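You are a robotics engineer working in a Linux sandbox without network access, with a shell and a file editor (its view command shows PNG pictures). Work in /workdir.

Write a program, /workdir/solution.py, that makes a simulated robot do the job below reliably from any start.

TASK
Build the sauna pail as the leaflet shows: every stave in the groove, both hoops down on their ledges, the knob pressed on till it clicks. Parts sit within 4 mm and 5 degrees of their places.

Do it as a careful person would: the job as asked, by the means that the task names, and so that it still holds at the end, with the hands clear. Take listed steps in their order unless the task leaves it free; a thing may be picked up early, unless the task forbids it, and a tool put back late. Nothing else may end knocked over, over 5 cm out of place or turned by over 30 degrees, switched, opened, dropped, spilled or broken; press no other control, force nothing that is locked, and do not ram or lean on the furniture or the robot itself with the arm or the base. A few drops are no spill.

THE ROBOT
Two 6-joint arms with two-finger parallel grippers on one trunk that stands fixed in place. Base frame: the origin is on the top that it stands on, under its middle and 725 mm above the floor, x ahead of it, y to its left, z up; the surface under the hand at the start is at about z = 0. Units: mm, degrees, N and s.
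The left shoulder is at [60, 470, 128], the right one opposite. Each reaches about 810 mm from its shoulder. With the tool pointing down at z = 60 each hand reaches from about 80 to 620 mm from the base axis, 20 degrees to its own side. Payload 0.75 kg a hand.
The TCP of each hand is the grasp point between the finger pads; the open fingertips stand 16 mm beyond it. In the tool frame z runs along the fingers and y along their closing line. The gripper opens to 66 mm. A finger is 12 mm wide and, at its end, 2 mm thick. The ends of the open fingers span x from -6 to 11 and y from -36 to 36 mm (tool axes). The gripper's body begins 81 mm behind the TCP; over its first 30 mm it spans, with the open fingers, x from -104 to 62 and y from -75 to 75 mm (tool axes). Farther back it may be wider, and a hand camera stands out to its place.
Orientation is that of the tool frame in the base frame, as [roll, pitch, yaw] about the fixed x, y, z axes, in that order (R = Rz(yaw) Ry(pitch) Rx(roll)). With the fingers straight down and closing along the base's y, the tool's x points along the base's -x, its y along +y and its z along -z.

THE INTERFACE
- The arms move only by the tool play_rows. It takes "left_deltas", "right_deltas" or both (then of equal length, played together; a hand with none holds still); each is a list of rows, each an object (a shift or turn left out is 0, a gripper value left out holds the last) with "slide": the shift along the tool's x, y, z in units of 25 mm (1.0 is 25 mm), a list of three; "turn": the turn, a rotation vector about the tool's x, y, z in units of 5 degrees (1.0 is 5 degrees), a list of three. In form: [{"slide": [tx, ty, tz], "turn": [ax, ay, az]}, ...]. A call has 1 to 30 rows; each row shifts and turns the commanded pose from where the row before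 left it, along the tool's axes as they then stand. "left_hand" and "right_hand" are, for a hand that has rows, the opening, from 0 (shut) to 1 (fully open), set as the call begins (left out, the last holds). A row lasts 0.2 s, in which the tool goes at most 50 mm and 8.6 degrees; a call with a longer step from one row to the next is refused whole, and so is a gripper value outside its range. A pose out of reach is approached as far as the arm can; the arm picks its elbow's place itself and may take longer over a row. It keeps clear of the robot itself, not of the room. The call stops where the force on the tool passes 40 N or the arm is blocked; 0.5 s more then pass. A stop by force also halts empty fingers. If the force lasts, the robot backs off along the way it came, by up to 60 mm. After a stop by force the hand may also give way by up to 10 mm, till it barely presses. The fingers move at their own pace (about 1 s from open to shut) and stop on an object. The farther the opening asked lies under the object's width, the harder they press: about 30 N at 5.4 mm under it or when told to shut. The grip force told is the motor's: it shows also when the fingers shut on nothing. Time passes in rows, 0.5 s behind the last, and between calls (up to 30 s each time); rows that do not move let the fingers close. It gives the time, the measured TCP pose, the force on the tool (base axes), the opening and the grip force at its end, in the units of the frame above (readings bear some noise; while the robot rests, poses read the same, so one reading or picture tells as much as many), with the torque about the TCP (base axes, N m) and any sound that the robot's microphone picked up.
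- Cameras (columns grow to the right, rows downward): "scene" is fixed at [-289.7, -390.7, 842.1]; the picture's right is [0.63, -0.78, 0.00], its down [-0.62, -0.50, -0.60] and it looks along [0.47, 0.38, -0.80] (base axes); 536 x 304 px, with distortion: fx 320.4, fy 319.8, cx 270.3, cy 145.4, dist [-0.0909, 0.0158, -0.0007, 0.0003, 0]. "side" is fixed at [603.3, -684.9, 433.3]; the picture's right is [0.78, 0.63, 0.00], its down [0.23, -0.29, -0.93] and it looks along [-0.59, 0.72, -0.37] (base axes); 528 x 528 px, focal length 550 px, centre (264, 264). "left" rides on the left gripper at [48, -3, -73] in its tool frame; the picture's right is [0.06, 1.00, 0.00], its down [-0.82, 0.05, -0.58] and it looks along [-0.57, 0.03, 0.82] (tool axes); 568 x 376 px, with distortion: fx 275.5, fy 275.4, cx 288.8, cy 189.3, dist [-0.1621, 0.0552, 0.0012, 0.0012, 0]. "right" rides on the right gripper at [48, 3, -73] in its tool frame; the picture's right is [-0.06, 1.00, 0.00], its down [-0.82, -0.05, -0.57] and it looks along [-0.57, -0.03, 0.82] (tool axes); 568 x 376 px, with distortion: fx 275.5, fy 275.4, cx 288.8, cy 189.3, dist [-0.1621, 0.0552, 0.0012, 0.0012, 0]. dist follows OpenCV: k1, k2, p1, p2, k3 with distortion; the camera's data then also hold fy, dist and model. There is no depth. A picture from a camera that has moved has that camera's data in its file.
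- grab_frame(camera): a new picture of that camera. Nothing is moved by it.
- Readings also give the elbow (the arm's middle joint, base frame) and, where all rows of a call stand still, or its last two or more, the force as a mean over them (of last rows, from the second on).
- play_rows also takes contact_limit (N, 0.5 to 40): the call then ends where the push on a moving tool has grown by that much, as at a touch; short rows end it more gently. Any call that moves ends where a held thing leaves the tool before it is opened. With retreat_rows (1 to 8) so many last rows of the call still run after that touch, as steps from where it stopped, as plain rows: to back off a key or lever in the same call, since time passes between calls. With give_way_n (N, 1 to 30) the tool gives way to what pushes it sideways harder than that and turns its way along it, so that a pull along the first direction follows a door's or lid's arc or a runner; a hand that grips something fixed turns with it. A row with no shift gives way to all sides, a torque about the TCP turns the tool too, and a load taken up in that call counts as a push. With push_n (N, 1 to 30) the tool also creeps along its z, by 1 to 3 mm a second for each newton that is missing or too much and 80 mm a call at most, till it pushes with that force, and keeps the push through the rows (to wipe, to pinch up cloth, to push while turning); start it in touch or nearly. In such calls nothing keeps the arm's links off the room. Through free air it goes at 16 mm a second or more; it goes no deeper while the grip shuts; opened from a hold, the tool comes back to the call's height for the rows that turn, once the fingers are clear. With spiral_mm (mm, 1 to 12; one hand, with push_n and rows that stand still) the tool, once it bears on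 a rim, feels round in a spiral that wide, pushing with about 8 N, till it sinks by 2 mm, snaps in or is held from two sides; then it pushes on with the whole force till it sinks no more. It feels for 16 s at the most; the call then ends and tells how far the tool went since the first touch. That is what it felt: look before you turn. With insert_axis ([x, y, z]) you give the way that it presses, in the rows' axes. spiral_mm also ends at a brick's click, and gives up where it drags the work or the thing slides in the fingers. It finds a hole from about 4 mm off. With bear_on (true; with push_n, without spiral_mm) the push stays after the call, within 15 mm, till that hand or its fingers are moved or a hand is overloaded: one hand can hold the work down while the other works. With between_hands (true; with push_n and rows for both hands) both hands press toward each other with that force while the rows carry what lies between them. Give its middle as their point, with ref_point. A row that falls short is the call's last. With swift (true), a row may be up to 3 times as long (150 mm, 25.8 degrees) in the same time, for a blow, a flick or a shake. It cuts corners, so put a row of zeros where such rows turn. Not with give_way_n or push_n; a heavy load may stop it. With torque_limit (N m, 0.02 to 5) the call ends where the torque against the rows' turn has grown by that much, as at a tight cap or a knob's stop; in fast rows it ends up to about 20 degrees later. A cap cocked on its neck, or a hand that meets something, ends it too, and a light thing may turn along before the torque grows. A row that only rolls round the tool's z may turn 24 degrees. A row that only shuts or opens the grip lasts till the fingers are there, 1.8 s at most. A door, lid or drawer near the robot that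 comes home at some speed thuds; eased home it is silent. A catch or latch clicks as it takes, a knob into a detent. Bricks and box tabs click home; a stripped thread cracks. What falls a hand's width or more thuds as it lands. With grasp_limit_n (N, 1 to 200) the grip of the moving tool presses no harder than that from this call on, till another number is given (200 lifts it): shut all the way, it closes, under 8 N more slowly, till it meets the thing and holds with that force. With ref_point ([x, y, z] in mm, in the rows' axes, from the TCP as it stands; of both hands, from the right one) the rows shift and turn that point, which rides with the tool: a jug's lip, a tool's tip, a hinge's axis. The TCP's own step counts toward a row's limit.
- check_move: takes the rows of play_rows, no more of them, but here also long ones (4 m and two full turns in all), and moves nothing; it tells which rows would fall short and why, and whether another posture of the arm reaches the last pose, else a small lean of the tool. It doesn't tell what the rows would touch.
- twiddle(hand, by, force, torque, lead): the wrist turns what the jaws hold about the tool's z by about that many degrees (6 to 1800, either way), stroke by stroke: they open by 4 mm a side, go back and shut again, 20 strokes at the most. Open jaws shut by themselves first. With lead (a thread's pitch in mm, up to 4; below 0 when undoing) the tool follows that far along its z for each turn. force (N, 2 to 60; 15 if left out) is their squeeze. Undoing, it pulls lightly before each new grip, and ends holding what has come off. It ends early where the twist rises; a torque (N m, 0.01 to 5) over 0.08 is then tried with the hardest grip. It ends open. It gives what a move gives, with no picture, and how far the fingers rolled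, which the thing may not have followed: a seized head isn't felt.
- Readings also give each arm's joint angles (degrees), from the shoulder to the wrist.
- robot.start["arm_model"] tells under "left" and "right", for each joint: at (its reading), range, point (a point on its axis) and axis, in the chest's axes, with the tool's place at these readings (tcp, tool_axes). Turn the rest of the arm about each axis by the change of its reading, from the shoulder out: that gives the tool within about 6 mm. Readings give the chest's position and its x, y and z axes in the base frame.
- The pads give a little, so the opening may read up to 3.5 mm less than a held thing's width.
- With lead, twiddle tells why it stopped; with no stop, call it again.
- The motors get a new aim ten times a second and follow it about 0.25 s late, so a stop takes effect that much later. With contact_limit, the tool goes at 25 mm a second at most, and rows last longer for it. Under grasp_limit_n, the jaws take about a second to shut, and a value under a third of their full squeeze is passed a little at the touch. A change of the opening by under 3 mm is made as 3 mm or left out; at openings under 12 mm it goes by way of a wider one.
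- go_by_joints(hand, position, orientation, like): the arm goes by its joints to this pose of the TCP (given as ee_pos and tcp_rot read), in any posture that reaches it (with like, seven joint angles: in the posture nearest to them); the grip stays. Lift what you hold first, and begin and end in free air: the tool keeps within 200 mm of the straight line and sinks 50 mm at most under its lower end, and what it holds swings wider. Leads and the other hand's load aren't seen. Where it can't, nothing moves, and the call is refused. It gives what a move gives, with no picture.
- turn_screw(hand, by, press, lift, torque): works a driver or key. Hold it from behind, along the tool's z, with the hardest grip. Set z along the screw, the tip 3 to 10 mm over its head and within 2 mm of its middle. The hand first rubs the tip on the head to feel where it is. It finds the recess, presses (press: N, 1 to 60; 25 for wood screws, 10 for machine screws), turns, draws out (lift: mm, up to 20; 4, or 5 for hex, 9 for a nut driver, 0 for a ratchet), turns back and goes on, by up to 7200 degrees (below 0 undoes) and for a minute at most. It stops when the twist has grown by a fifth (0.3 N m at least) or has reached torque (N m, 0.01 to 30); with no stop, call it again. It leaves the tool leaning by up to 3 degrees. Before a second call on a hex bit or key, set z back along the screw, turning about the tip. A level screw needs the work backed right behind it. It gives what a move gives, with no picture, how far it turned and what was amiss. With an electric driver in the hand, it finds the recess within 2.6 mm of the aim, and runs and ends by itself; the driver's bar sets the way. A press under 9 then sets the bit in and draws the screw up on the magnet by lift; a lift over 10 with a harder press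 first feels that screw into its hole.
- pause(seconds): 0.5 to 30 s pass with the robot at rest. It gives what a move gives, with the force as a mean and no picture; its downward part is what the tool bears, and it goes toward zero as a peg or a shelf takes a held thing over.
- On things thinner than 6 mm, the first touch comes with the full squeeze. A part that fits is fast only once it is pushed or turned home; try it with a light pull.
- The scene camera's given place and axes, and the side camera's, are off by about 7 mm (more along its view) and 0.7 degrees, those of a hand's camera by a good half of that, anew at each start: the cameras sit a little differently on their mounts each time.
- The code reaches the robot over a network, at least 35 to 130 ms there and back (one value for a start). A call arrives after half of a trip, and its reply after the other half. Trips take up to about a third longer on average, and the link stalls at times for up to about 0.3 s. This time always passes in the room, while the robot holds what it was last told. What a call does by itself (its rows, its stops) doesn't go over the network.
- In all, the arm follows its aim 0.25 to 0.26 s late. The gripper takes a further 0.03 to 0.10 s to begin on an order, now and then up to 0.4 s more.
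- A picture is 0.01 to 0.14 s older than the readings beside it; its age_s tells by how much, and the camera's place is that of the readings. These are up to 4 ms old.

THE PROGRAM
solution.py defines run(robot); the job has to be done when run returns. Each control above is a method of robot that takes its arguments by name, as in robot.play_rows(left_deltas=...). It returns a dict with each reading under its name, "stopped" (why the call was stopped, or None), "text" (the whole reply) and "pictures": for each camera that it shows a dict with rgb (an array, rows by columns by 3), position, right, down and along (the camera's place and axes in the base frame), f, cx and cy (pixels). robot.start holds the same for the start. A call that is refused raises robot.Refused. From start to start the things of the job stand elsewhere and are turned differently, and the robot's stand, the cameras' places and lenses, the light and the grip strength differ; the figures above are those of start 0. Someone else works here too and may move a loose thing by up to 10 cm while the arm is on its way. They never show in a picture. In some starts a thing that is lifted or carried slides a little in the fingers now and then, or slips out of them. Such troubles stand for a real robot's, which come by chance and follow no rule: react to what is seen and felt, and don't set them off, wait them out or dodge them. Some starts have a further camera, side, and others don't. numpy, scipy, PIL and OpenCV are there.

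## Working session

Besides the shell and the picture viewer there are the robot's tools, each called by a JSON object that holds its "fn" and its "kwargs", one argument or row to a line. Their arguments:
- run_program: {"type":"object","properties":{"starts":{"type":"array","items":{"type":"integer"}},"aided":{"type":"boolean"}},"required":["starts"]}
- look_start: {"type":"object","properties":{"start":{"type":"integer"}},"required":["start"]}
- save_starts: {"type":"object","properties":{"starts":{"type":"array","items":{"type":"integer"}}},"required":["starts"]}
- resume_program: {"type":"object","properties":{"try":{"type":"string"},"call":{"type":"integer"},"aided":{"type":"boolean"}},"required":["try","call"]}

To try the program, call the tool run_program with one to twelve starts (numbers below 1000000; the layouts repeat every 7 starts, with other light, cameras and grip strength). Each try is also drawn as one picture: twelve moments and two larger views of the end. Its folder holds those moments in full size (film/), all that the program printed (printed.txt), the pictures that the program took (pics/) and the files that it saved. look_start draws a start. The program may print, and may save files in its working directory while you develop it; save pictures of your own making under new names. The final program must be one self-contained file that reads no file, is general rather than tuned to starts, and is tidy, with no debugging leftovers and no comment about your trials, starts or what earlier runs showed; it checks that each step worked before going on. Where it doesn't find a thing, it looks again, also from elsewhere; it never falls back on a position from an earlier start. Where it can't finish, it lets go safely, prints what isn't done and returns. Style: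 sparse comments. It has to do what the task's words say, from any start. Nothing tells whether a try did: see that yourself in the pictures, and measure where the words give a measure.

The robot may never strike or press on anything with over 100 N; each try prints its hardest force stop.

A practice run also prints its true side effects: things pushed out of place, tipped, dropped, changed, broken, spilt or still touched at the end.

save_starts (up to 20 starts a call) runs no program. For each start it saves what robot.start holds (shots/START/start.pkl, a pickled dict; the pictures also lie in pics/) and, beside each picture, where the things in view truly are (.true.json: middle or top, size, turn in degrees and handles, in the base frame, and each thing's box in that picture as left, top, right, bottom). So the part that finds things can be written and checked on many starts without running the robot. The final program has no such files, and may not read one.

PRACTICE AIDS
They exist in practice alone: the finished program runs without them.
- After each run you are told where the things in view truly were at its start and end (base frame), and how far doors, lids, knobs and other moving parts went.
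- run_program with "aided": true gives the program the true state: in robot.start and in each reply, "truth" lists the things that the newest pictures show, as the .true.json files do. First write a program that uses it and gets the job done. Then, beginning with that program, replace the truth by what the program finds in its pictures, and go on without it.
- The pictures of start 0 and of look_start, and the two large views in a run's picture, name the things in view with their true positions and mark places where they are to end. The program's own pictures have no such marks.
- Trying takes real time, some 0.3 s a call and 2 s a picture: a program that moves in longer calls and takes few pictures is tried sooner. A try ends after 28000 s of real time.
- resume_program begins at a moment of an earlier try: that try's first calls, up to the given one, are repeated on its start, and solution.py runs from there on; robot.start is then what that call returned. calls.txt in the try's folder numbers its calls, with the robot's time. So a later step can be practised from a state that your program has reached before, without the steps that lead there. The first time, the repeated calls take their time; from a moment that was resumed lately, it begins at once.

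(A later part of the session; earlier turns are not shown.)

```bash
cd /workdir; ls; ls dev dev/src; wc -l dev/src/*; cat dev/src/00_head.py dev/src/10_arm.py
```

```text
dev
pics
runs
shots
solution.py
start0
dev:
a1.py
a2.py
a3.py
a4.py
a5.py
a6.py
a7.py
a8.py
b.sh
base0.py
base1.py
build.py
crop.py
d1.py
ed.py
g1.py
g2.py
g3.py
g4.py
kin.py
last.sh
lib.py
mont.py
off.py
plot.py
rep.py
sh.py
src
src_old
t1.py
t2.py
t3.py
t4.py
t5.py
t6.py
t7.py
t8.py
t9.py
vis1.py
x0.py
x1.py
x2.py
x3.py
x4.py
x5.py
x6.py
x7.py

dev/src:
00_head.py
10_arm.py
20_view.py
30_shapes.py
40_find.py
50_cell.py
60_hoops.py
70_knob.py
90_run.py
  120 dev/src/00_head.py
  240 dev/src/10_arm.py
  231 dev/src/20_view.py
   79 dev/src/30_shapes.py
  167 dev/src/40_find.py
  379 dev/src/50_cell.py
  182 dev/src/60_hoops.py
  113 dev/src/70_knob.py
   35 dev/src/90_run.py
 1546 total
"""Builds the sauna pail: handle stave, eleven staves, copper hoop, black hoop, knob."""
import copy
import itertools
import pickle  #DBG

import cv2
import numpy as np
from scipy.spatial import ConvexHull
from scipy.spatial.transform import Rotation

np.set_printoptions(precision=2, suppress=True, linewidth=200)  #DBG
LOG = []  #DBG
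NOTES = []  #DBG
CALLS = [0]  #DBG
def note(*a): NOTES.append(' '.join('%.2f' % x if isinstance(x, float) else str(x) for x in a))  #DBG


class Trouble(Exception):
    """A step that did not work."""


# ---------------------------------------------------------------- geometry

UP = np.array([0., 0., 1.])
DOWN = np.diag([-1., 1., -1.])


def vec(*a):
    return np.array(a, float)


def norm(v):
    return float(np.linalg.norm(v))


def unit(v):
    return v / np.linalg.norm(v, axis=-1, keepdims=True)


def heading(a):
    return vec(np.cos(np.radians(a)), np.sin(np.radians(a)), 0)


def bearing(v):
    return float(np.degrees(np.arctan2(v[1], v[0])))


def wrap(a, period=360.):
    return (a + period / 2) % period - period / 2


def rot_x(a):
    c, s = np.cos(np.radians(a)), np.sin(np.radians(a))
    return np.array([[1, 0, 0], [0, c, -s], [0, s, c]])


def rot_y(a):
    c, s = np.cos(np.radians(a)), np.sin(np.radians(a))
    return np.array([[c, 0, s], [0, 1, 0], [-s, 0, c]])


def rot_z(a):
    c, s = np.cos(np.radians(a)), np.sin(np.radians(a))
    return np.array([[c, -s, 0], [s, c, 0], [0, 0, 1]])


def rot_of(v):
    return cv2.Rodrigues(np.radians(np.asarray(v, float)))[0]


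def turn_of(R):
    return np.degrees(Rotation.from_matrix(R).as_rotvec())


class Pose:
    def __init__(self, p=(0, 0, 0), R=np.eye(3)):
        self.p, self.R = np.array(p, float), R

    def __matmul__(self, other):
        return Pose(self(other.p), self.R @ other.R)

    def __call__(self, points):
        return np.asarray(points) @ self.R.T + self.p

    def inv(self):
        return Pose(-self.R.T @ self.p, self.R.T)

    def shifted(self, d):
        return Pose(self.p + d, self.R)

    def nudged(self, x):
        """Shifted by x[:3] and turned by x[3:], both in its own axes."""
        return self @ Pose(x[:3], rot_of(x[3:6]))

    def towards(self, other, t):
        return Pose(self.p + t * (other.p - self.p), self.R @ rot_of(t * turn_of(self.R.T @ other.R)))

    def gap(self, other):
        return norm(other.p - self.p), norm(turn_of(self.R.T @ other.R))


def standing(x, y, z, yaw):
    return Pose((x, y, z), rot_z(yaw))


def at_height(pose, z):
    return pose.shifted((z - pose.p[2]) * UP)


def level(pose, z):
    return standing(*pose.p[:2], z, bearing(pose.R[:, 0]))


def slant(pose):
    return float(np.degrees(np.arccos(min(pose.R[2, 2], 1))))


def leaning(towards, tilt, yaw):
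    """The tool's axes: turned by yaw from straight down, then with the wrist tipped toward a bearing."""
    return rot_of(tilt * heading(towards + 90)) @ rot_z(yaw) @ DOWN


# ---------------------------------------------------------------- arms

UPPER_ARM, FOREARM, HAND = vec(59.55, 0, 300), 300., 199.8
JOINT_LOW = vec(-60, -100, 26, -170, 5, -171)
JOINT_HIGH = vec(76.0, 66, 174, 170, 122, 171)  # farther in, the waist meets the robot's body
FULL_OPEN = 66.
TIP = vec(3, 0, 16)


class Load:
    """What a hand holds: its pose in the tool's frame, where it was taken, and the least opening that it fills."""

    def __init__(self, name, pose, origin, width):
        self.name, self.pose, self.origin, self.width = name, pose, origin, width


class Arm:
    """One arm. Poses are true ones: the joint readings plus the calibrated offsets."""

    def __init__(self, robot, name):
        self.robot, self.name = robot, name
        self.side = 1 if name == 'left' else -1
        start = robot.start
        self.shoulder = vec(*start['arm_model'][name]['point'][1]) + vec(*start['chest position'])
        self.offsets = np.zeros(6)
        self.opening, self.load, self.clicked = FULL_OPEN, None, False
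        self.read(start)
        self.command = self.reading
        self.stated_mount = self.reading.inv() @ picture_pose(start['pictures'][name])
        self.mount = self.stated_mount

    def forward(self, q, jacobian=False):
        s = -self.side
        waist = rot_z(s * q[0])
        elbow = self.shoulder + waist @ rot_y(q[1]) @ UPPER_ARM
        fore = waist @ rot_y(q[1] + q[2])
        wrist = elbow + FOREARM * fore[:, 2]
        hand = fore @ rot_z(s * q[3]) @ rot_y(q[4])
        pose = Pose(wrist + HAND * hand[:, 2], hand @ rot_z(s * q[5]))
        if not jacobian:
            return pose
        axes = np.array([s * UP, waist[:, 1], waist[:, 1], s * fore[:, 2], hand[:, 1], s * hand[:, 2]])
        levers = pose.p - np.array([self.shoulder, self.shoulder, elbow, wrist, wrist, wrist])
        return pose, np.vstack([np.radians(np.cross(axes, levers)).T, axes.T])

    def inverse(self, pose):
        s = -self.side
        w = pose.p - HAND * pose.R[:, 2] - self.shoulder
        upper, lean = norm(UPPER_ARM), np.degrees(np.arctan2(UPPER_ARM[0], UPPER_ARM[2]))
        bend = np.arccos(np.clip((w @ w - upper ** 2 - FOREARM ** 2) / (2 * upper * FOREARM), -1, 1))
        shoulder = np.degrees(np.arctan2(norm(w[:2]), w[2])
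                              - np.arctan2(FOREARM * np.sin(bend), upper + FOREARM * np.cos(bend))) - lean
        elbow = np.degrees(bend) + lean
        M = (rot_z(bearing(w)) @ rot_y(shoulder + elbow)).T @ pose.R
        return vec(s * bearing(w), shoulder, elbow, s * bearing(M[:2, 2]),
                   np.degrees(np.arccos(np.clip(M[2, 2], -1, 1))), s * bearing((-M[2, 0], M[2, 1])))

    def joints_for(self, pose):
        return self.inverse(pose) - self.offsets

    def slack(self, pose):
        """Degrees left to the nearest joint limit; below 0 where the pose is out of reach."""
        q = self.joints_for(pose)
        return float(min((q - JOINT_LOW).min(), (JOINT_HIGH - q).min()))

    @property
    def pose(self):
        return self.forward(self.q + self.offsets)

    def read(self, reply):
        key = self.name + '_'
        self.reply = reply  #DBG
        self.reading = Pose(reply[key + 'ee_pos'],
                            Rotation.from_euler('xyz', reply[key + 'tcp_rot'], degrees=True).as_matrix())
        self.width = reply[key + 'width']
        self.force = vec(*reply.get(key + 'mean force', reply[key + 'force']))
        q = vec(*reply[key + 'joint angles'])[[0, 1, 3, 4, 5, 6]]
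        pose, J = self.forward(q, True)
        miss = np.r_[self.reading.p - pose.p, turn_of(self.reading.R @ pose.R.T), np.zeros(6)]
        weight = np.r_[[.5] * 3, [1.] * 9]
        self.q = q + np.linalg.lstsq(np.vstack([J, np.eye(6)]) * weight[:, None], miss * weight, rcond=None)[0]

    @staticmethod
    def lags(q):
        """How far friction and weight leave each joint from its command, moving up and moving down in angle."""
        load = np.sin(np.radians(q[1] + 11))
        return vec(-.14, .55 * load - .1, .15, -.1, -.28, -.18), vec(.15, 1.4 * load + 1.55, .8, .11, .05, .17)

    def commands_for(self, path):
        """Commanded poses that make the joints follow the path in spite of their friction."""
        held = self.inverse(self.command)
        rising, falling = self.lags(self.q)
        lag = np.clip(self.q - held, rising - .3, falling + .3)
        at, commands = self.q, []
        for i, q in enumerate(path):
            step = q - at
            rising, falling = self.lags(q)
            lag = np.where(step > .04, rising, np.where(step < -.04, falling, lag))
            if i == 0 and abs(at - lag - held).max() > .8:
                commands.append(at - lag)
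            at = np.where(abs(step) > .04, q, at)
            commands.append(at - lag)
        return [self.forward(np.minimum(q, JOINT_HIGH + .5)) for q in commands]

    def rows_to(self, commands):
        """Rows in the steps that the robot rounds them to, each with the commanded pose it leads to."""
        rows, last = [], self.command
        for goal in commands:
            shift, turn = last.gap(goal)
            parts, begin = int(max(shift / 48, turn / 8.3)) + 1, last
            for i in range(1, parts + 1):
                delta = last.inv() @ begin.towards(goal, i / parts)
                step = np.r_[delta.p.round(1), turn_of(delta.R).round(2)]
                last = last.nudged(step)
                rows.append(({'slide': (step[:3] / 25).tolist(), 'turn': (step[3:] / 5).tolist()}, last))
        return rows

    def take(self, reply, command):
        """Takes in a reply. Returns whether the rows ran to their end."""
        self.read(reply)
        short = any(line.startswith(self.name + ' hand out of reach') for line in reply['text'].split('\n'))
        done = not (reply['stopped'] or short)
        self.command = command if done else self.reading
        LOG.append(dict(kind='move', h=self.name, q=self.q, rep={k: v for k, v in reply.items() if k not in ('pictures', 'truth')}, cmd=(command.p, command.R)))  #DBG
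        if not done: note('   !!', self.name, [l for l in reply['text'].split('\n') if 'stopped' in l or 'reach' in l])  #DBG
        self.clicked |= 'snap' in reply['text'] or 'click' in reply['text']
        if self.load and self.width < self.load.width:
            name, self.load = self.load.name, None
            raise Trouble(f'the {name} slipped out of the {self.name} hand')
        return done

    def send(self, commands, rest=1, opening=None, **options):
        rows = self.rows_to(commands + [commands[-1]] * rest)
        if opening is not None:
            self.opening = opening
        options[self.name + '_hand'] = self.opening / FULL_OPEN
        for i in range(0, len(rows), 30):
            part = rows[i:i + 30]
            reply = self.robot.play_rows(**{self.name + '_deltas': [row for row, _ in part]}, **options)
            if not self.take(reply, part[-1][1]):
                return False
        return True

    def jump(self, goal):
        """By the robot's own planner, after which the commanded pose is known exactly."""
        q = self.joints_for(goal)
        command = self.forward(q)
        reply = self.robot.go_by_joints(
            hand=self.name, position=command.p.tolist(), like=np.insert(q, 2, 0).tolist(),
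            orientation=Rotation.from_matrix(command.R).as_euler('xyz', degrees=True).tolist())
        return self.take(reply, command)

    def path(self, goals, step=20.):
        """Joint angles along straight lines through the goals, rolling the way round that the wrist allows."""
        last, path = self.pose, []
        for goal in goals:
            change = self.joints_for(goal) - self.joints_for(last)
            roll = self.side * (change[5] - change[0])
            unrolled = Pose(goal.p, rot_z(-roll) @ goal.R)
            shift, turn = last.gap(unrolled)
            n = int(max(shift / step, (turn + abs(roll)) / min(7., step / 2))) + 1
            for t in np.arange(1, n + 1) / n:
                between = last.towards(unrolled, t)
                path.append(self.joints_for(Pose(between.p, rot_z(t * roll) @ between.R)))
            last = goal
        return path

    def line(self, *goals, step=20., **options):
        path = self.path(goals, step)
        if min(min((q - JOINT_LOW).min(), (JOINT_HIGH - q).min()) for q in path) < -1: note('   !! path beyond limits', np.min(path, 0), np.max(path, 0))  #DBG
        if not self.send(self.commands_for(path), **options) and self.pose.gap(goals[-1])[0] > 25:
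            raise Trouble(f'the {self.name} arm was stopped on its way')

    def within_reach(self, pose, toward, slack=2.):
        """The pose, drawn level toward a point as far as needed."""
        way = (toward - pose.p) * (1, 1, 0)
        poses = [pose.shifted(t * way) for t in np.linspace(0, 1, 60)]
        return next((pose for pose in poses if self.slack(pose) > slack), poses[-1])

    def grip(self, opening):
        self.load = None
        self.send([self.command], rest=5, opening=opening)

    def grasp(self, name, thing, low, high):
        """Shuts on a thing at this pose; it has to leave an opening between low and high."""
        opening, pose = self.opening, self.pose.inv() @ thing
        self.grip(0)
        note('   width', self.width)  #DBG
        if not low < self.width < high:
            self.grip(opening)
            raise Trouble(f'the {self.name} hand missed the {name}')
        self.load = Load(name, pose, thing, low)

    def holding_at(self, thing):
        return thing @ self.load.pose.inv()

    @property
    def held(self):
        return self.pose @ self.load.pose

    def inch(self, goal, point, shift, gain=.5, **options):
        """A small shift that also takes out a share of what a point of the tool now misses of its goal."""
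        miss = goal(point) - self.pose(point)
        sweep = np.radians(-self.side * np.cross(UP, self.pose(point) - self.shoulder))  # per degree of the waist
        sideways = miss @ unit(sweep)
        rising, falling = self.lags(self.q)
        play = self.q[0] - self.inverse(self.command)[0] - (rising if sideways > 0 else falling)[0]
        play *= .7 * (abs(sideways) > .35 and abs(play) > .08)
        done = self.send([self.command.shifted(shift + gain * miss + play * sweep)], rest=2, **options)
        note('     inch', shift, '->', self.pose(point) - goal(point) - shift, turn_of(self.pose.R @ goal.R.T))  #DBG
        return done

    def lower(self, goal, point, heights):
        """Straight down to the first height above the goal, then on to the others in short, corrected steps."""
        self.line(goal.shifted((heights[0] + 8) * UP), goal.shifted(heights[0] * UP), step=6, rest=2)
        for i, (high, low) in enumerate(zip(heights, heights[1:])):
            self.inch(goal.shifted(high * UP), point, (low - high) * UP, .5 if i else .8)

    def press(self, depth, force, step=3., drift=vec(0, 0, 0)):
        """Down by at most the depth, till something clicks or bears the force."""
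        start, free, self.clicked = self.pose(TIP), self.force, False
        for i in range(30):
            miss = start + i * drift - self.pose(TIP)
            note('     press', self.pose(TIP), self.force - free, self.command.p - self.pose.p)  #DBG
            if self.clicked or (self.force - free)[2] > force or miss[2] > depth:
                break
            if not self.send([self.command.shifted(np.clip(.3 * miss, -1, 1) * (1, 1, 0) + drift - step * UP)], rest=2):
                break

    def look(self):
        picture = self.robot.grab_frame(camera=self.name)['pictures'][self.name]
        view = View(picture)
        self.q = view.q = self.inverse(view.pose @ self.stated_mount.inv())
        view.pose = self.pose @ self.mount
        view.fingers = [(FINGERS[s], self.pose @ Pose((0, s * self.width / 2, 0))) for s in (1, -1)]
        LOG.append(dict(kind='pic', h=self.name, pic=picture, q=view.q, width=self.width, pose=(view.pose.p, view.pose.R), off=self.offsets, mount=(self.mount.p, self.mount.R), smount=(self.stated_mount.p, self.stated_mount.R), n=len(NOTES)))  #DBG
        view.n = len(LOG) - 1; note('   pic', len(LOG) - 1, self.name, 'call', CALLS[0])  #DBG
        return view
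```

```bash
cd /workdir; cat dev/src/20_view.py dev/src/30_shapes.py
```

```text
# ---------------------------------------------------------------- pictures

BRIGHT = vec(1, 1, 1) / 3


def picture_pose(picture):
    axes = np.array([picture['right'], picture['down'], picture['along']], float).T
    return Pose(picture['position'], Rotation.from_matrix(axes).as_matrix())


def sample(image, uv):
    flat = np.asarray(uv, np.float32).reshape(-1, 2)
    grid = np.resize(flat, (len(flat) // 1024 + 1, 1024, 2)) if len(flat) else np.zeros((1, 1, 2), np.float32)
    values = cv2.remap(image, grid, None, cv2.INTER_LINEAR, borderMode=cv2.BORDER_REPLICATE)
    return values.reshape(-1, *image.shape[2:])[:len(flat)].reshape(*uv.shape[:-1], *image.shape[2:])


class View:
    def __init__(self, picture):
        self.rgb = np.asarray(picture['rgb'], np.float32)
        self.pose = picture_pose(picture)
        self.focal = vec(picture['f'], picture.get('fy', picture['f']))
        self.middle = vec(picture['cx'], picture['cy'])
        self.dist = vec(*picture.get('dist', [0] * 5))
        self.size = vec(self.rgb.shape[1], self.rgb.shape[0])
        self.smooth = cv2.GaussianBlur(self.rgb, (0, 0), .7)
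        self.fingers = []

    def project(self, points, pose=None):
        pose = pose or self.pose
        c = (np.asarray(points) - pose.p) @ pose.R
        z = np.maximum(c[..., 2], 1.)
        x, y = c[..., 0] / z, c[..., 1] / z
        r = np.minimum(x * x + y * y, 3.)
        k1, k2, p1, p2, k3 = self.dist
        d = 1 + r * (k1 + r * (k2 + r * k3))
        return self.middle + self.focal * np.stack([x * d + 2 * p1 * x * y + p2 * (r + 2 * x * x),
                                                    y * d + p1 * (r + 2 * y * y) + 2 * p2 * x * y], -1)

    def inside(self, uv, margin=3):
        return np.all((uv > margin) & (uv < self.size - 1 - margin), axis=-1)

    def hidden(self, points, others=()):
        mask = ~self.inside(self.project(points))
        for shape, pose in [*self.fingers, *others]:
            back = pose.inv()
            mask[~mask] = shape.hides(back(points[~mask]), back(self.pose.p), shape.margin)
        return mask


class Shape:
    """Points on a thing's edges with the two faces that meet there, and the convex blocks that it is made of.

    A thing with a tint is known by its silhouette, being that way off the colour around it.
    The tops of a pale thing are brighter than what lies around them.
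    """

    def __init__(self, *hulls, pitch=4., tint=None, pale=True, margin=.8):
        self.margin, self.tint, self.pale = margin, tint, pale and tint is None
        self.rows = np.zeros((0, 4, 3))
        hulls = [ConvexHull(corners) for corners in hulls]
        self.blocks = [np.unique(hull.equations.round(4), axis=0) for hull in hulls]
        for hull in hulls:
            for i, facet in enumerate(hull.simplices):
                for k, j in enumerate(hull.neighbors[i]):
                    faces = hull.equations[[i, j], :3]
                    if i < j and faces[0] @ faces[1] < .9999:
                        self.add_line(*hull.points[np.delete(facet, k)], *faces, pitch)
        for block in self.blocks:
            point, _, first, second = self.rows.transpose(1, 0, 2)
            covered = [((point + .3 * (a - 1.5 * b)) @ block[:, :3].T + block[:, 3]).max(1) < 0
                       for a, b in ((first, second), (second, first))]
            self.rows = self.rows[~(covered[0] | covered[1]) | ((first * second).sum(1) > .6)]

    @staticmethod
    def joined(parts):
        whole = Shape(tint=parts[0][0].tint, pale=parts[0][0].pale)
        for shape, pose in parts:
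            rows = shape.rows @ pose.R.T
            rows[:, 0] += pose.p
            whole.rows = np.concatenate([whole.rows, rows])
            for block in shape.blocks:
                normals = block[:, :3] @ pose.R.T
                whole.blocks.append(np.c_[normals, block[:, 3] - normals @ pose.p])
        return whole

    def only(self, keep):
        part = copy.copy(self)
        part.rows = self.rows[keep(self.rows[:, 0])]
        return part

    def add_line(self, a, b, first, second, pitch):
        n = max(1, round(norm(b - a) / pitch))
        rows = [[a + (b - a) * (i + .5) / n, unit(b - a), first, second] for i in range(n)]
        self.rows = np.concatenate([self.rows, rows])

    def add_circle(self, radius, z, outward, upward, pitch=5.):
        for a in np.linspace(0, 360, round(2 * np.pi * radius / pitch), endpoint=False):
            row = [radius * heading(a) + z * UP, heading(a + 90), upward * UP, outward * heading(a)]
            self.rows = np.concatenate([self.rows, [row]])
        return self

    def hides(self, points, eye, margin):
        mask = np.zeros(len(points), bool)
        for block in self.blocks:
            near, far = points @ block[:, :3].T + block[:, 3] - margin, block[:, :3] @ eye + block[:, 3] - margin
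            t = near / (near - far + 1e-9)
            enter, leave = np.where(near > 0, t, 0).max(1), np.where(far > 0, t, 1).min(1)
            mask |= (enter < leave) & ~((near > 0) & (far > 0)).any(1)
        return mask


class Outline:
    """The edges of a shape that a view should show."""

    def __init__(self, view, shape, pose, others=(), above=-np.inf):
        self.view = view
        point, tangent, first, second = shape.rows.transpose(1, 0, 2)
        eye = pose.inv()(view.pose.p)
        a, b = (unit(eye - point) * first).sum(1), (unit(eye - point) * second).sum(1)
        sharp = ((first * second).sum(1) < .6) & (shape.tint is None)
        keep = ((a * b < 0) | (sharp & (np.minimum(a, b) > .12))) & (pose(point)[:, 2] > above)
        keep[keep] = ~shape.hides(point[keep], eye, -.05)
        keep[keep] = ~view.hidden(pose(point[keep]), others)
        uv = view.project(pose(point))
        along = view.project(pose(point + .2 * tangent)) - uv
        keep &= np.linalg.norm(along, axis=1) > .03
        self.points, uv, along = point[keep], uv[keep], unit(along[keep])
        self.across = along[:, ::-1] * (-1, 1)
        top = (np.maximum(first[:, 2], second[:, 2]) > .99)[keep] & shape.pale
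        out = (first + second)[keep] - np.outer(top, UP)
        self.across *= np.sign(((view.project(pose(self.points + .2 * out)) - uv) * self.across).sum(1))[:, None]
        self.signed, self.tint = (top, BRIGHT) if shape.tint is None else (np.ones_like(top), shape.tint)

    def contrast(self, uv, half=1.):
        shape = (-1,) + (1,) * (uv.ndim - 2)
        across = self.across.reshape(*shape, 2)
        step = sample(self.view.smooth, uv - half * across) - sample(self.view.smooth, uv + half * across)
        return np.where(self.signed.reshape(shape), step @ self.tint, np.linalg.norm(step, axis=-1) / 3 ** .5)

    def match(self, pose, reach):
        uv = self.view.project(pose(self.points))
        steps = np.arange(-reach - .5, reach + .6, .5)
        at, along = uv[:, None] + self.across[:, None] * steps[:, None], self.across[:, None, ::-1] * (-1, 1)
        c = sum(self.contrast(at + k * along) for k in (-1, 0, 1)) / 3
        low, mid, high = c[:, :-2], c[:, 1:-1], c[:, 2:]
        merit = np.sqrt(np.maximum(mid, 0)) * ((mid >= low) & (mid > high)) * np.exp(-(steps[1:-1] / reach) ** 2)
        best = np.arange(len(uv)), merit.argmax(1)
        bend = np.minimum(low[best] - 2 * mid[best] + high[best], -1e-6)
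        shift = steps[1:-1][best[1]] + np.clip(.25 * (low[best] - high[best]) / bend, -.5, .5)
        self.found = uv + self.across * shift[:, None]
        self.weight = np.clip((mid[best] - 4) / 20, 0, 1) * (merit[best] > 0)

    def misses(self, pose):
        return ((self.view.project(pose(self.points)) - self.found) * self.across).sum(1)


def solve(residuals, x, sigma, weight=1., scale=np.inf, rounds=4):
    """Robust least squares in which each unknown is also drawn to 0 by its sigma. Gives the covariance too."""
    x, prior = np.array(x, float), np.diag(1 / np.asarray(sigma, float) ** 2)
    for _ in range(rounds):
        r = residuals(x)
        J = np.array([residuals(x + d) - r for d in np.eye(len(x)) * .01]) / .01
        weighted = J * weight / (1 + (r / scale) ** 2)
        spread = np.linalg.inv(weighted @ J.T + prior)
        x -= spread @ (weighted @ r + prior @ x)
    return x, spread


class Fit:
    """A thing's pose fitted to its edges in a view. sigma: how well the guess is known, in its own axes."""

    def __init__(self, view, shapes, guess, sigma, others=(), above=-np.inf, reaches=(5, 3, 2, 1.5)):
        x = np.zeros(6)
        for reach in reaches:
            outlines = [Outline(view, shape, guess.nudged(x), others, above) for shape in shapes]
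            for outline in outlines:
                outline.match(guess.nudged(x), reach)
            weight = np.concatenate([outline.weight for outline in outlines])

            def misses(x):
                return np.concatenate([outline.misses(guess.nudged(x)) for outline in outlines])
            x, self.spread = solve(misses, x, sigma, 2 * weight, reach / 3, rounds=3)
        self.pose, self.outlines = guess.nudged(x), outlines
        self.count = int(((abs(misses(x)) < .8) & (weight > .15)).sum())
        self.total, self.share = len(weight), self.count / max(len(weight), 1)
        if hasattr(view, 'n'): LOG.append(dict(kind='fit', n=view.n, uv=np.concatenate([view.project(self.pose(o.points)) for o in outlines]), miss=misses(x), weight=weight, pose=(self.pose.p, self.pose.R), guess=(guess.p, guess.R)))  #DBG

    def doubt(self, point=(0, 0, 0)):  #DBG
        J = np.hstack([np.eye(3), np.radians(np.cross(np.eye(3), point)).T])  #DBG
        return np.sqrt(np.diag(J @ self.spread @ J.T))  #DBG


def slid(view, shape, pose, span, others=(), above=-np.inf, turns=(0,)):
    """The pose, shifted over the table and turned, at which the shape's edges have the most contrast."""
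    outline = Outline(view, shape, pose, others, above)
    if not len(outline.points):
        return pose
    grain = norm(pose(outline.points.mean(0)) - view.pose.p) / view.focal[0]
    ticks = np.arange(-span, span + .01, max(2 * grain, span / 16))
    shifts = np.stack([*np.meshgrid(ticks, ticks), np.zeros((len(ticks),) * 2)], -1).reshape(-1, 3)
    best = []
    for turn in turns:
        turned = Pose(pose.p, rot_z(turn) @ pose.R)
        uv = view.project(turned(outline.points)[:, None] + shifts)
        score = (np.sqrt(np.clip(outline.contrast(uv, max(1.5, np.diff(ticks)[0] / grain * .7)), 0, 90))
                 * view.inside(uv)).mean(0)
        best.append((score.max(), turned.shifted(shifts[score.argmax()])))
    return max(best, key=lambda b: b[0])[1]


def best_of(view, shape, poses, others=(), above=-np.inf):
    """Of poses that show the same edges as the first, the one at which these have the most contrast."""
    outline = Outline(view, shape, poses[0], others, above)
    if not len(outline.points):
        return poses[0]
    uv = view.project(np.stack([pose(outline.points) for pose in poses], 1))
    return poses[(np.sqrt(np.clip(outline.contrast(uv, 1.8), 0, 90)) * view.inside(uv)).mean(0).argmax()]


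def refit(view, shape, pose, pivot, moves, sigma, others=(), above=-np.inf, reaches=(6, 4, 2.5, 1.5)):
    """A fit near the pose, or near the best of some moves about a pivot if that fits clearly better."""
    centred, guess = Shape.joined([(shape, Pose(-pivot))]), pose @ Pose(pivot)
    moved = best_of(view, centred, [guess] + [guess @ move for move in moves], others, above)
    near, far = (Fit(view, [centred], start, sigma, others, above, reaches) for start in (guess, moved))
    fit = far if far.share > near.share + .08 else near
    if hasattr(view, 'n'): LOG.pop(-2 if fit is far else -1)  #DBG
    fit.pose = fit.pose @ Pose(-pivot)
    return fit


# ---------------------------------------------------------------- the parts and the fingers

RIM_Z, FLOOR_Z, DISC_APOTHEM, RING_OUTER = 32., 6., 74.7, 95.
STAVE_INNER, STAVE_HEIGHT, STAVE_HALF_ANGLE = 75., 128., 14.8
STAVE_STEPS = ((0, 58, 90.75), (58, 98, 87.9), (98, STAVE_HEIGHT, 85.))  # from, to, outer radius
NECK_Z, PEG_Z, PEG_X = 185., 197., 4.35
RACK_Z = 12.
HOOP_HEIGHT, HOOP_WALL = 18., 2.4
SLOT_RADIUS, TOP_Z = 75.1, FLOOR_Z + STAVE_HEIGHT
KNOB_HEIGHT = 28.
COPPER, BLACK = vec(.4, -.3, -.4), vec(-.1, -.7, 0)


def prism(outline, low, high):
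    return [(x, y, z) for x, y in outline for z in (low, high)]


def box(x, y, z):
    return [(a, b, c) for a in x for b in y for c in z]


def stave_blocks():
    """In the stave's own frame: the foot's inner edge runs along y through the origin, and x points outward."""
    half = STAVE_INNER * np.tan(np.radians(STAVE_HALF_ANGLE))
    angles = np.linspace(-STAVE_HALF_ANGLE, STAVE_HALF_ANGLE, 7)
    return [prism([(0, half), (0, -half)] + [(r * heading(a))[:2] - (STAVE_INNER, 0) for a in angles], low, high)
            for low, high, r in STAVE_STEPS]


def handle_blocks():
    thick = (0, 2 * PEG_X)
    return [box(thick, (-17.5, 17.5), [STAVE_HEIGHT]) + box(thick, (-11, 11), [150]), box(thick, (-11, 11), (150, NECK_Z)),
            prism([(4 * heading(a))[:2] + (PEG_X, 0) for a in range(0, 360, 30)], NECK_Z, PEG_Z)]


def finger_corners(side, gap=0.):
    corners = np.array([(-1.7, 0, 16), (7.9, 0, 16), (-1.7, 3.2, 16), (7.9, 3.2, 16),
                        (-23.5, 5.9, -45), (17.2, 5.5, -38), (-23.5, 25, -45), (19.2, 25, -38)])
    return (corners + (0, gap / 2, 0)) * (1, side, 1)


def slot(k):
    """A stave's place in the pail's frame, whose origin is the middle of the disc's top."""
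    return Pose(R=rot_z(30 * k)) @ Pose((SLOT_RADIUS, 0, FLOOR_Z - RIM_Z))


class Hoop(Shape):
    """In its own frame, whose origin is the middle of its lower edge."""

    def __init__(self, name, radius, ledge, tint):
        super().__init__(tint=tint, margin=2.)
        self.name, self.radius, self.ledge = name, radius, ledge
        self.pinch = vec(radius - HOOP_WALL / 2, 0, 0)
        piece = Shape(box((radius - 1.8, radius - 1.4), (-12, 12), (1.5, HOOP_HEIGHT - 1.5)))
        self.blocks = Shape.joined([(piece, Pose(R=rot_z(a))) for a in range(0, 360, 15)]).blocks
        self.add_circle(radius, 17.5, 1, 1).add_circle(radius, .8, 1, -1).add_circle(radius - HOOP_WALL, HOOP_HEIGHT, -1, 1)


COPPER_HOOP, BLACK_HOOP = Hoop('copper hoop', 91.5, 58., COPPER), Hoop('black hoop', 88.5, 98., BLACK)
STAVE = Shape(*stave_blocks(), pitch=3.)
HANDLE = Shape(*stave_blocks(), *handle_blocks(), pitch=3.)
WALL = Shape.joined([(HANDLE.only(lambda p: p[:, 2] > STAVE_HEIGHT + 1), slot(0))] + [
    (STAVE.only(lambda p: (p[:, 2] > STAVE_HEIGHT - .1) & (abs(p[:, 1]) < 18)), slot(k)) for k in range(1, 12)])
WALL.margin = -.5
KNOB = Shape([r * heading(a) + z * UP for r, z in ((10.8, 0), (15.2, 6), (15.6, 21), (12, KNOB_HEIGHT))
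              for a in range(0, 360, 12)], pitch=2.5, pale=False)
PEG = Shape.joined([(HANDLE.only(lambda p: p[:, 2] > STAVE_HEIGHT + 1), Pose((-PEG_X, 0, -PEG_Z)))])
DISC = Shape(prism([(DISC_APOTHEM / np.cos(np.radians(15)) * heading(15 + 30 * k))[:2] for k in range(12)],
                   FLOOR_Z - RIM_Z, 0), pitch=4.).only(lambda p: p[:, 2] > -.1)
BULK = Shape(prism([(104 * heading(a))[:2] for a in range(0, 360, 30)], -RIM_Z, TOP_Z - RIM_Z))
RING = Shape(tint=COPPER).add_circle(RING_OUTER, 0, 1, 1)
FINGERS = {s: Shape(finger_corners(s), box((-30, 24), (5 * s, 60 * s), (-70, -38)), margin=1.2) for s in (1, -1)}
OPEN_FINGERS = Shape(finger_corners(1, FULL_OPEN), finger_corners(-1, FULL_OPEN),
                     pitch=2.5, tint=-BRIGHT).only(lambda p: p[:, 2] > -30)
HAND_BODY = np.array(box((-24, 20), (-47, 47), [-42]) + box((-28, 28), (-75, -40, 0, 40, 75), (-75, -111))
                     + box([62], (-14, 14), (-60, -90)) + box((-104, -65), (-25, 25), (-81, -130))
                     + box((-35, 35), (-35, 35), (-150, -200)), float)
```

```bash
cd /workdir; cat dev/src/40_find.py
```

```text
# ---------------------------------------------------------------- finding things

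class Plan:
    """A view redrawn from above, for things at one height."""

    def __init__(self, view, middle, span, z, grain, others=()):
        ticks = np.arange(-span, span + .01, grain)
        self.grain = grain
        self.points = np.stack([*np.meshgrid(middle[0] + ticks, middle[1] + ticks), np.full((len(ticks),) * 2, z)], -1)
        self.rgb = sample(view.smooth, view.project(self.points))
        self.seen = ~view.hidden(self.points.reshape(-1, 3), others).reshape(self.rgb.shape[:2])
        self.seen &= unit(self.points - view.pose.p) @ view.pose.R[:, 2] > .5

    def kernel_points(self, span):
        ticks = np.arange(-(span // self.grain), span // self.grain + 1) * self.grain
        return np.stack(np.meshgrid(ticks, ticks), -1)

    def mean(self, values, kernel, needed=.5):
        """The mean of the values under the kernel at each place; nan where too little of it is in view."""
        kernel = np.float32(kernel / kernel.sum())
        seen, total = (cv2.filter2D(np.float32(a), -1, kernel, borderType=cv2.BORDER_CONSTANT)
                       for a in (self.seen, values * self.seen))
        return np.where(seen > needed, total / np.maximum(seen, .01), np.nan)

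    def match(self, shape, turns, middle, span):
        """Where and how turned the shape's edges in this plane best fit edges that are brighter inside."""
        light = cv2.GaussianBlur(np.log(self.rgb.mean(-1) + 20), (0, 0), 1.3 / self.grain)
        slope = np.stack(np.gradient(light, self.grain)[::-1])
        slope = np.float32(slope / (np.linalg.norm(slope, axis=0) + .03) * self.seen)
        point, _, first, second = shape.rows.transpose(1, 0, 2)
        inward, half = -unit((first + second)[:, :2]), int(np.linalg.norm(point[:, :2], axis=1).max() / self.grain) + 2
        found = []
        for turn in turns:
            R, kernel = rot_z(turn)[:2, :2], np.zeros((2 * half + 1, 2 * half + 1, 2), np.float32)
            column, row = (point[:, :2] @ R.T / self.grain + half).round().astype(int).T
            np.add.at(kernel, (row, column), inward @ R.T / len(point))
            score = sum(cv2.filter2D(slope[i], -1, kernel[..., i], borderType=cv2.BORDER_CONSTANT) for i in (0, 1))
            found.append((*self.best(score, middle, span), turn))
        place, score, turn = max(found, key=lambda f: f[1])
        return Pose(place, rot_z(turn)), score

    def best(self, score, middle, span):
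        near = np.linalg.norm(self.points[..., :2] - middle[:2], axis=-1) < span
        score = np.where(near & ~np.isnan(score), score, -1e3)
        at = np.unravel_index(score.argmax(), score.shape)
        return self.points[at], score[at]


def log_colours(rgb):
    """Brightness, red over green and green over blue, which a change of exposure only shifts or leaves alone."""
    r, g, b = np.moveaxis(np.log(rgb + 8), -1, 0)
    return g, r - g, g - b


def spot_disc(view, middle, span, heights=(0,)):
    """Roughly where the bright disc within the copper ring is, and how well it stands out."""
    found = []
    for height in heights:
        plan = Plan(view, middle, span + 100, RIM_Z + height, 2.5)
        light, red, _ = log_colours(plan.rgb)
        r = np.linalg.norm(plan.kernel_points(115), axis=-1)
        inner, brim, groove, ring, table = (r < 64), (r > 64) & (r < 74), (r > 78) & (r < 88), (r > 84) & (r < 96), r > 102
        score = (np.minimum(plan.mean(light, inner, .4), plan.mean(light, brim, .4)) - plan.mean(light, groove, .4)
                 + plan.mean(red, ring, .4) - plan.mean(red, table & (r < 114), .3))
        found.append(plan.best(score, middle, span))
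    return max(found, key=lambda f: f[1])


def fit_disc(view, middle, span, sigma):
    place, score = spot_disc(view, middle, span, sigma[2] * np.linspace(-1.6, 1.6, 5))
    if score > .5:
        guess = slid(view, DISC, Pose(place), 4, turns=range(-15, 15, 5))
        fit = Fit(view, [DISC], guess, sigma, reaches=(9, 7, 5, 3, 2, 1.5))
        if fit.share > .8 and fit.count > 40:
            return fit


def spot_hoop(view, hoop, middle, span, others):
    plan = Plan(view, middle, span + 115, HOOP_HEIGHT / 2, 2., others)
    tone = np.log(plan.rgb + 8) @ hoop.tint
    r = np.linalg.norm(plan.kernel_points(hoop.radius + 22), axis=-1) - hoop.radius + HOOP_WALL / 2
    wall, inside, outside = (plan.mean(tone, abs(r - at) < 3, .4) for at in (0, -13, 13))
    return plan.best(wall - np.maximum(inside, outside), middle, span)


def fit_hoop(view, hoop, middle, span, others):
    place, score = spot_hoop(view, hoop, middle, span, others)
    fit = Fit(view, [hoop], Pose(place * (1, 1, 0)), (5, 5, 1, .3, .3, .01), others, reaches=(7, 4, 2.5, 1.5))
    note('   hoop', hoop.name, score, fit.share, fit.count, fit.pose.p, turn_of(fit.pose.R))  #DBG
    if score > .08 and fit.share > .5 and fit.count > 60:
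        return fit


def spot_knob(view, middle, span, others):
    plan = Plan(view, middle, span + 40, KNOB_HEIGHT / 2, 2., others)
    _, red, yellow = log_colours(plan.rgb)
    tone = red - .5 * yellow
    points = plan.kernel_points(36)
    r, way = np.linalg.norm(points, axis=-1), np.arctan2(points[..., 1], points[..., 0]) // (np.pi / 3)
    around = np.sort(np.nan_to_num([plan.mean(tone, (r > 24) & (r < 34) & (way == i)) for i in range(-3, 3)]), axis=0)
    return plan.best(plan.mean(tone, r < 13, .8) - around[-2], middle, span)


def fit_knob(view, middle, span, others):
    place, score = spot_knob(view, middle, span, others)
    fit = Fit(view, [KNOB], Pose(place * (1, 1, 0)), (5, 5, 1.5, .5, .5, .01), reaches=(9, 5, 3, 1.5))
    note('   knob', score, fit.share, fit.count, fit.pose.p, turn_of(fit.pose.R))  #DBG
    if score > .12 and fit.share > .5:
        return fit


def rack_layout(with_handle):
    """The staves of a rack in its own frame, which lies on their feet and is turned as they are."""
    return [(HANDLE if with_handle and (x, y) == (-50, 30) else STAVE, Pose((x - 5, y, 0)))
            for x in (-50, 0, 50) for y in (30, -30)]


def fit_rack(view, parts, middle, span):
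    tops = Shape.joined([part for part in parts if part[0] is STAVE]).only(lambda p: p[:, 2] > STAVE_HEIGHT - .1)
    plan = Plan(view, middle, span + 90, RACK_Z + STAVE_HEIGHT, 1.5)
    pose, score = plan.match(tops, range(-132, -47, 3), middle, span)
    fit = Fit(view, [Shape.joined(parts)], pose.shifted(-STAVE_HEIGHT * UP), (4, 4, 3, .7, .7, 3), above=35)
    note('rack', score, fit.share, fit.count, fit.pose.p, turn_of(fit.pose.R))  #DBG
    if score > .35 and fit.share > .6:
        return fit


def fit_mount(arm, views):
    """Where the hand's camera really sits, from the outline of the open fingers."""
    view = copy.copy(views[0])
    view.smooth = np.sort([v.smooth for v in views], axis=0)[-2:].mean(0)
    view.pose, view.fingers = arm.stated_mount, []
    fit = Fit(view, [OPEN_FINGERS], Pose(), (5, 5, 5, .3, .3, .3), reaches=(45, 30, 20, 12, 6, 3, 2))
    note('mount', arm.name, fit.share, fit.count, fit.pose.p, turn_of(fit.pose.R))  #DBG
    return fit.pose.inv() @ arm.stated_mount if fit.share > .6 else None


def calibrate(sightings):
    """The pail's pose, the joint and camera offsets that bring the sightings of it together, and how many agree.

    A sighting is an arm, its joint readings and the disc's pose in its camera's frame.
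    """
    arms = list(dict.fromkeys(arm for arm, _, _ in sightings))
    arm, q, disc = sightings[0]
    first = arm.forward(q + arm.offsets) @ arm.mount @ disc
    known = np.concatenate([[0, 0, 0]] + [np.r_[arm.offsets, np.zeros(6)] for arm in arms])

    def pail(x):
        return standing(first.p[0] + x[0], first.p[1] + x[1], RIM_Z, bearing(first.R[:, 0]) + x[2])

    def misses(x):
        rows, back = [], pail(x).inv()
        for arm, q, disc in sightings:
            own = x[3 + 12 * arms.index(arm):][:12]
            miss = back @ arm.forward(q + own[:6]) @ arm.mount.nudged(own[6:]) @ disc
            rows.append(np.r_[miss.p / .5, miss.R[:2, 2] / np.radians(.3), wrap(bearing(miss.R[:, 0]), 30) / .2])
        return np.ravel(rows)

    sigma = [100] * 3 + ([2, 2, 2, 4, 4, 6] + [.7] * 3 + [.2] * 3) * len(arms)
    x, _ = solve(misses, known, sigma, rounds=3)
    x, spread = solve(misses, x, sigma, scale=3)
    note('calib', len(sightings), np.sqrt((misses(x).reshape(-1, 6) ** 2).mean(0)) * vec(.5, .5, .5, .3, .3, .2), pail(x).p, bearing(pail(x).R[:, 0]))  #DBG
    for i, arm in enumerate(arms): note('  ', arm.name, x[3 + 12 * i:][:12], '+-', np.sqrt(np.diag(spread))[3 + 12 * i:][:6])  #DBG
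    agreeing = int((abs(misses(x)).reshape(-1, 6).max(1) < 6).sum())
    return pail(x), {arm: x[3 + 12 * i:][:12] for i, arm in enumerate(arms)}, agreeing
```

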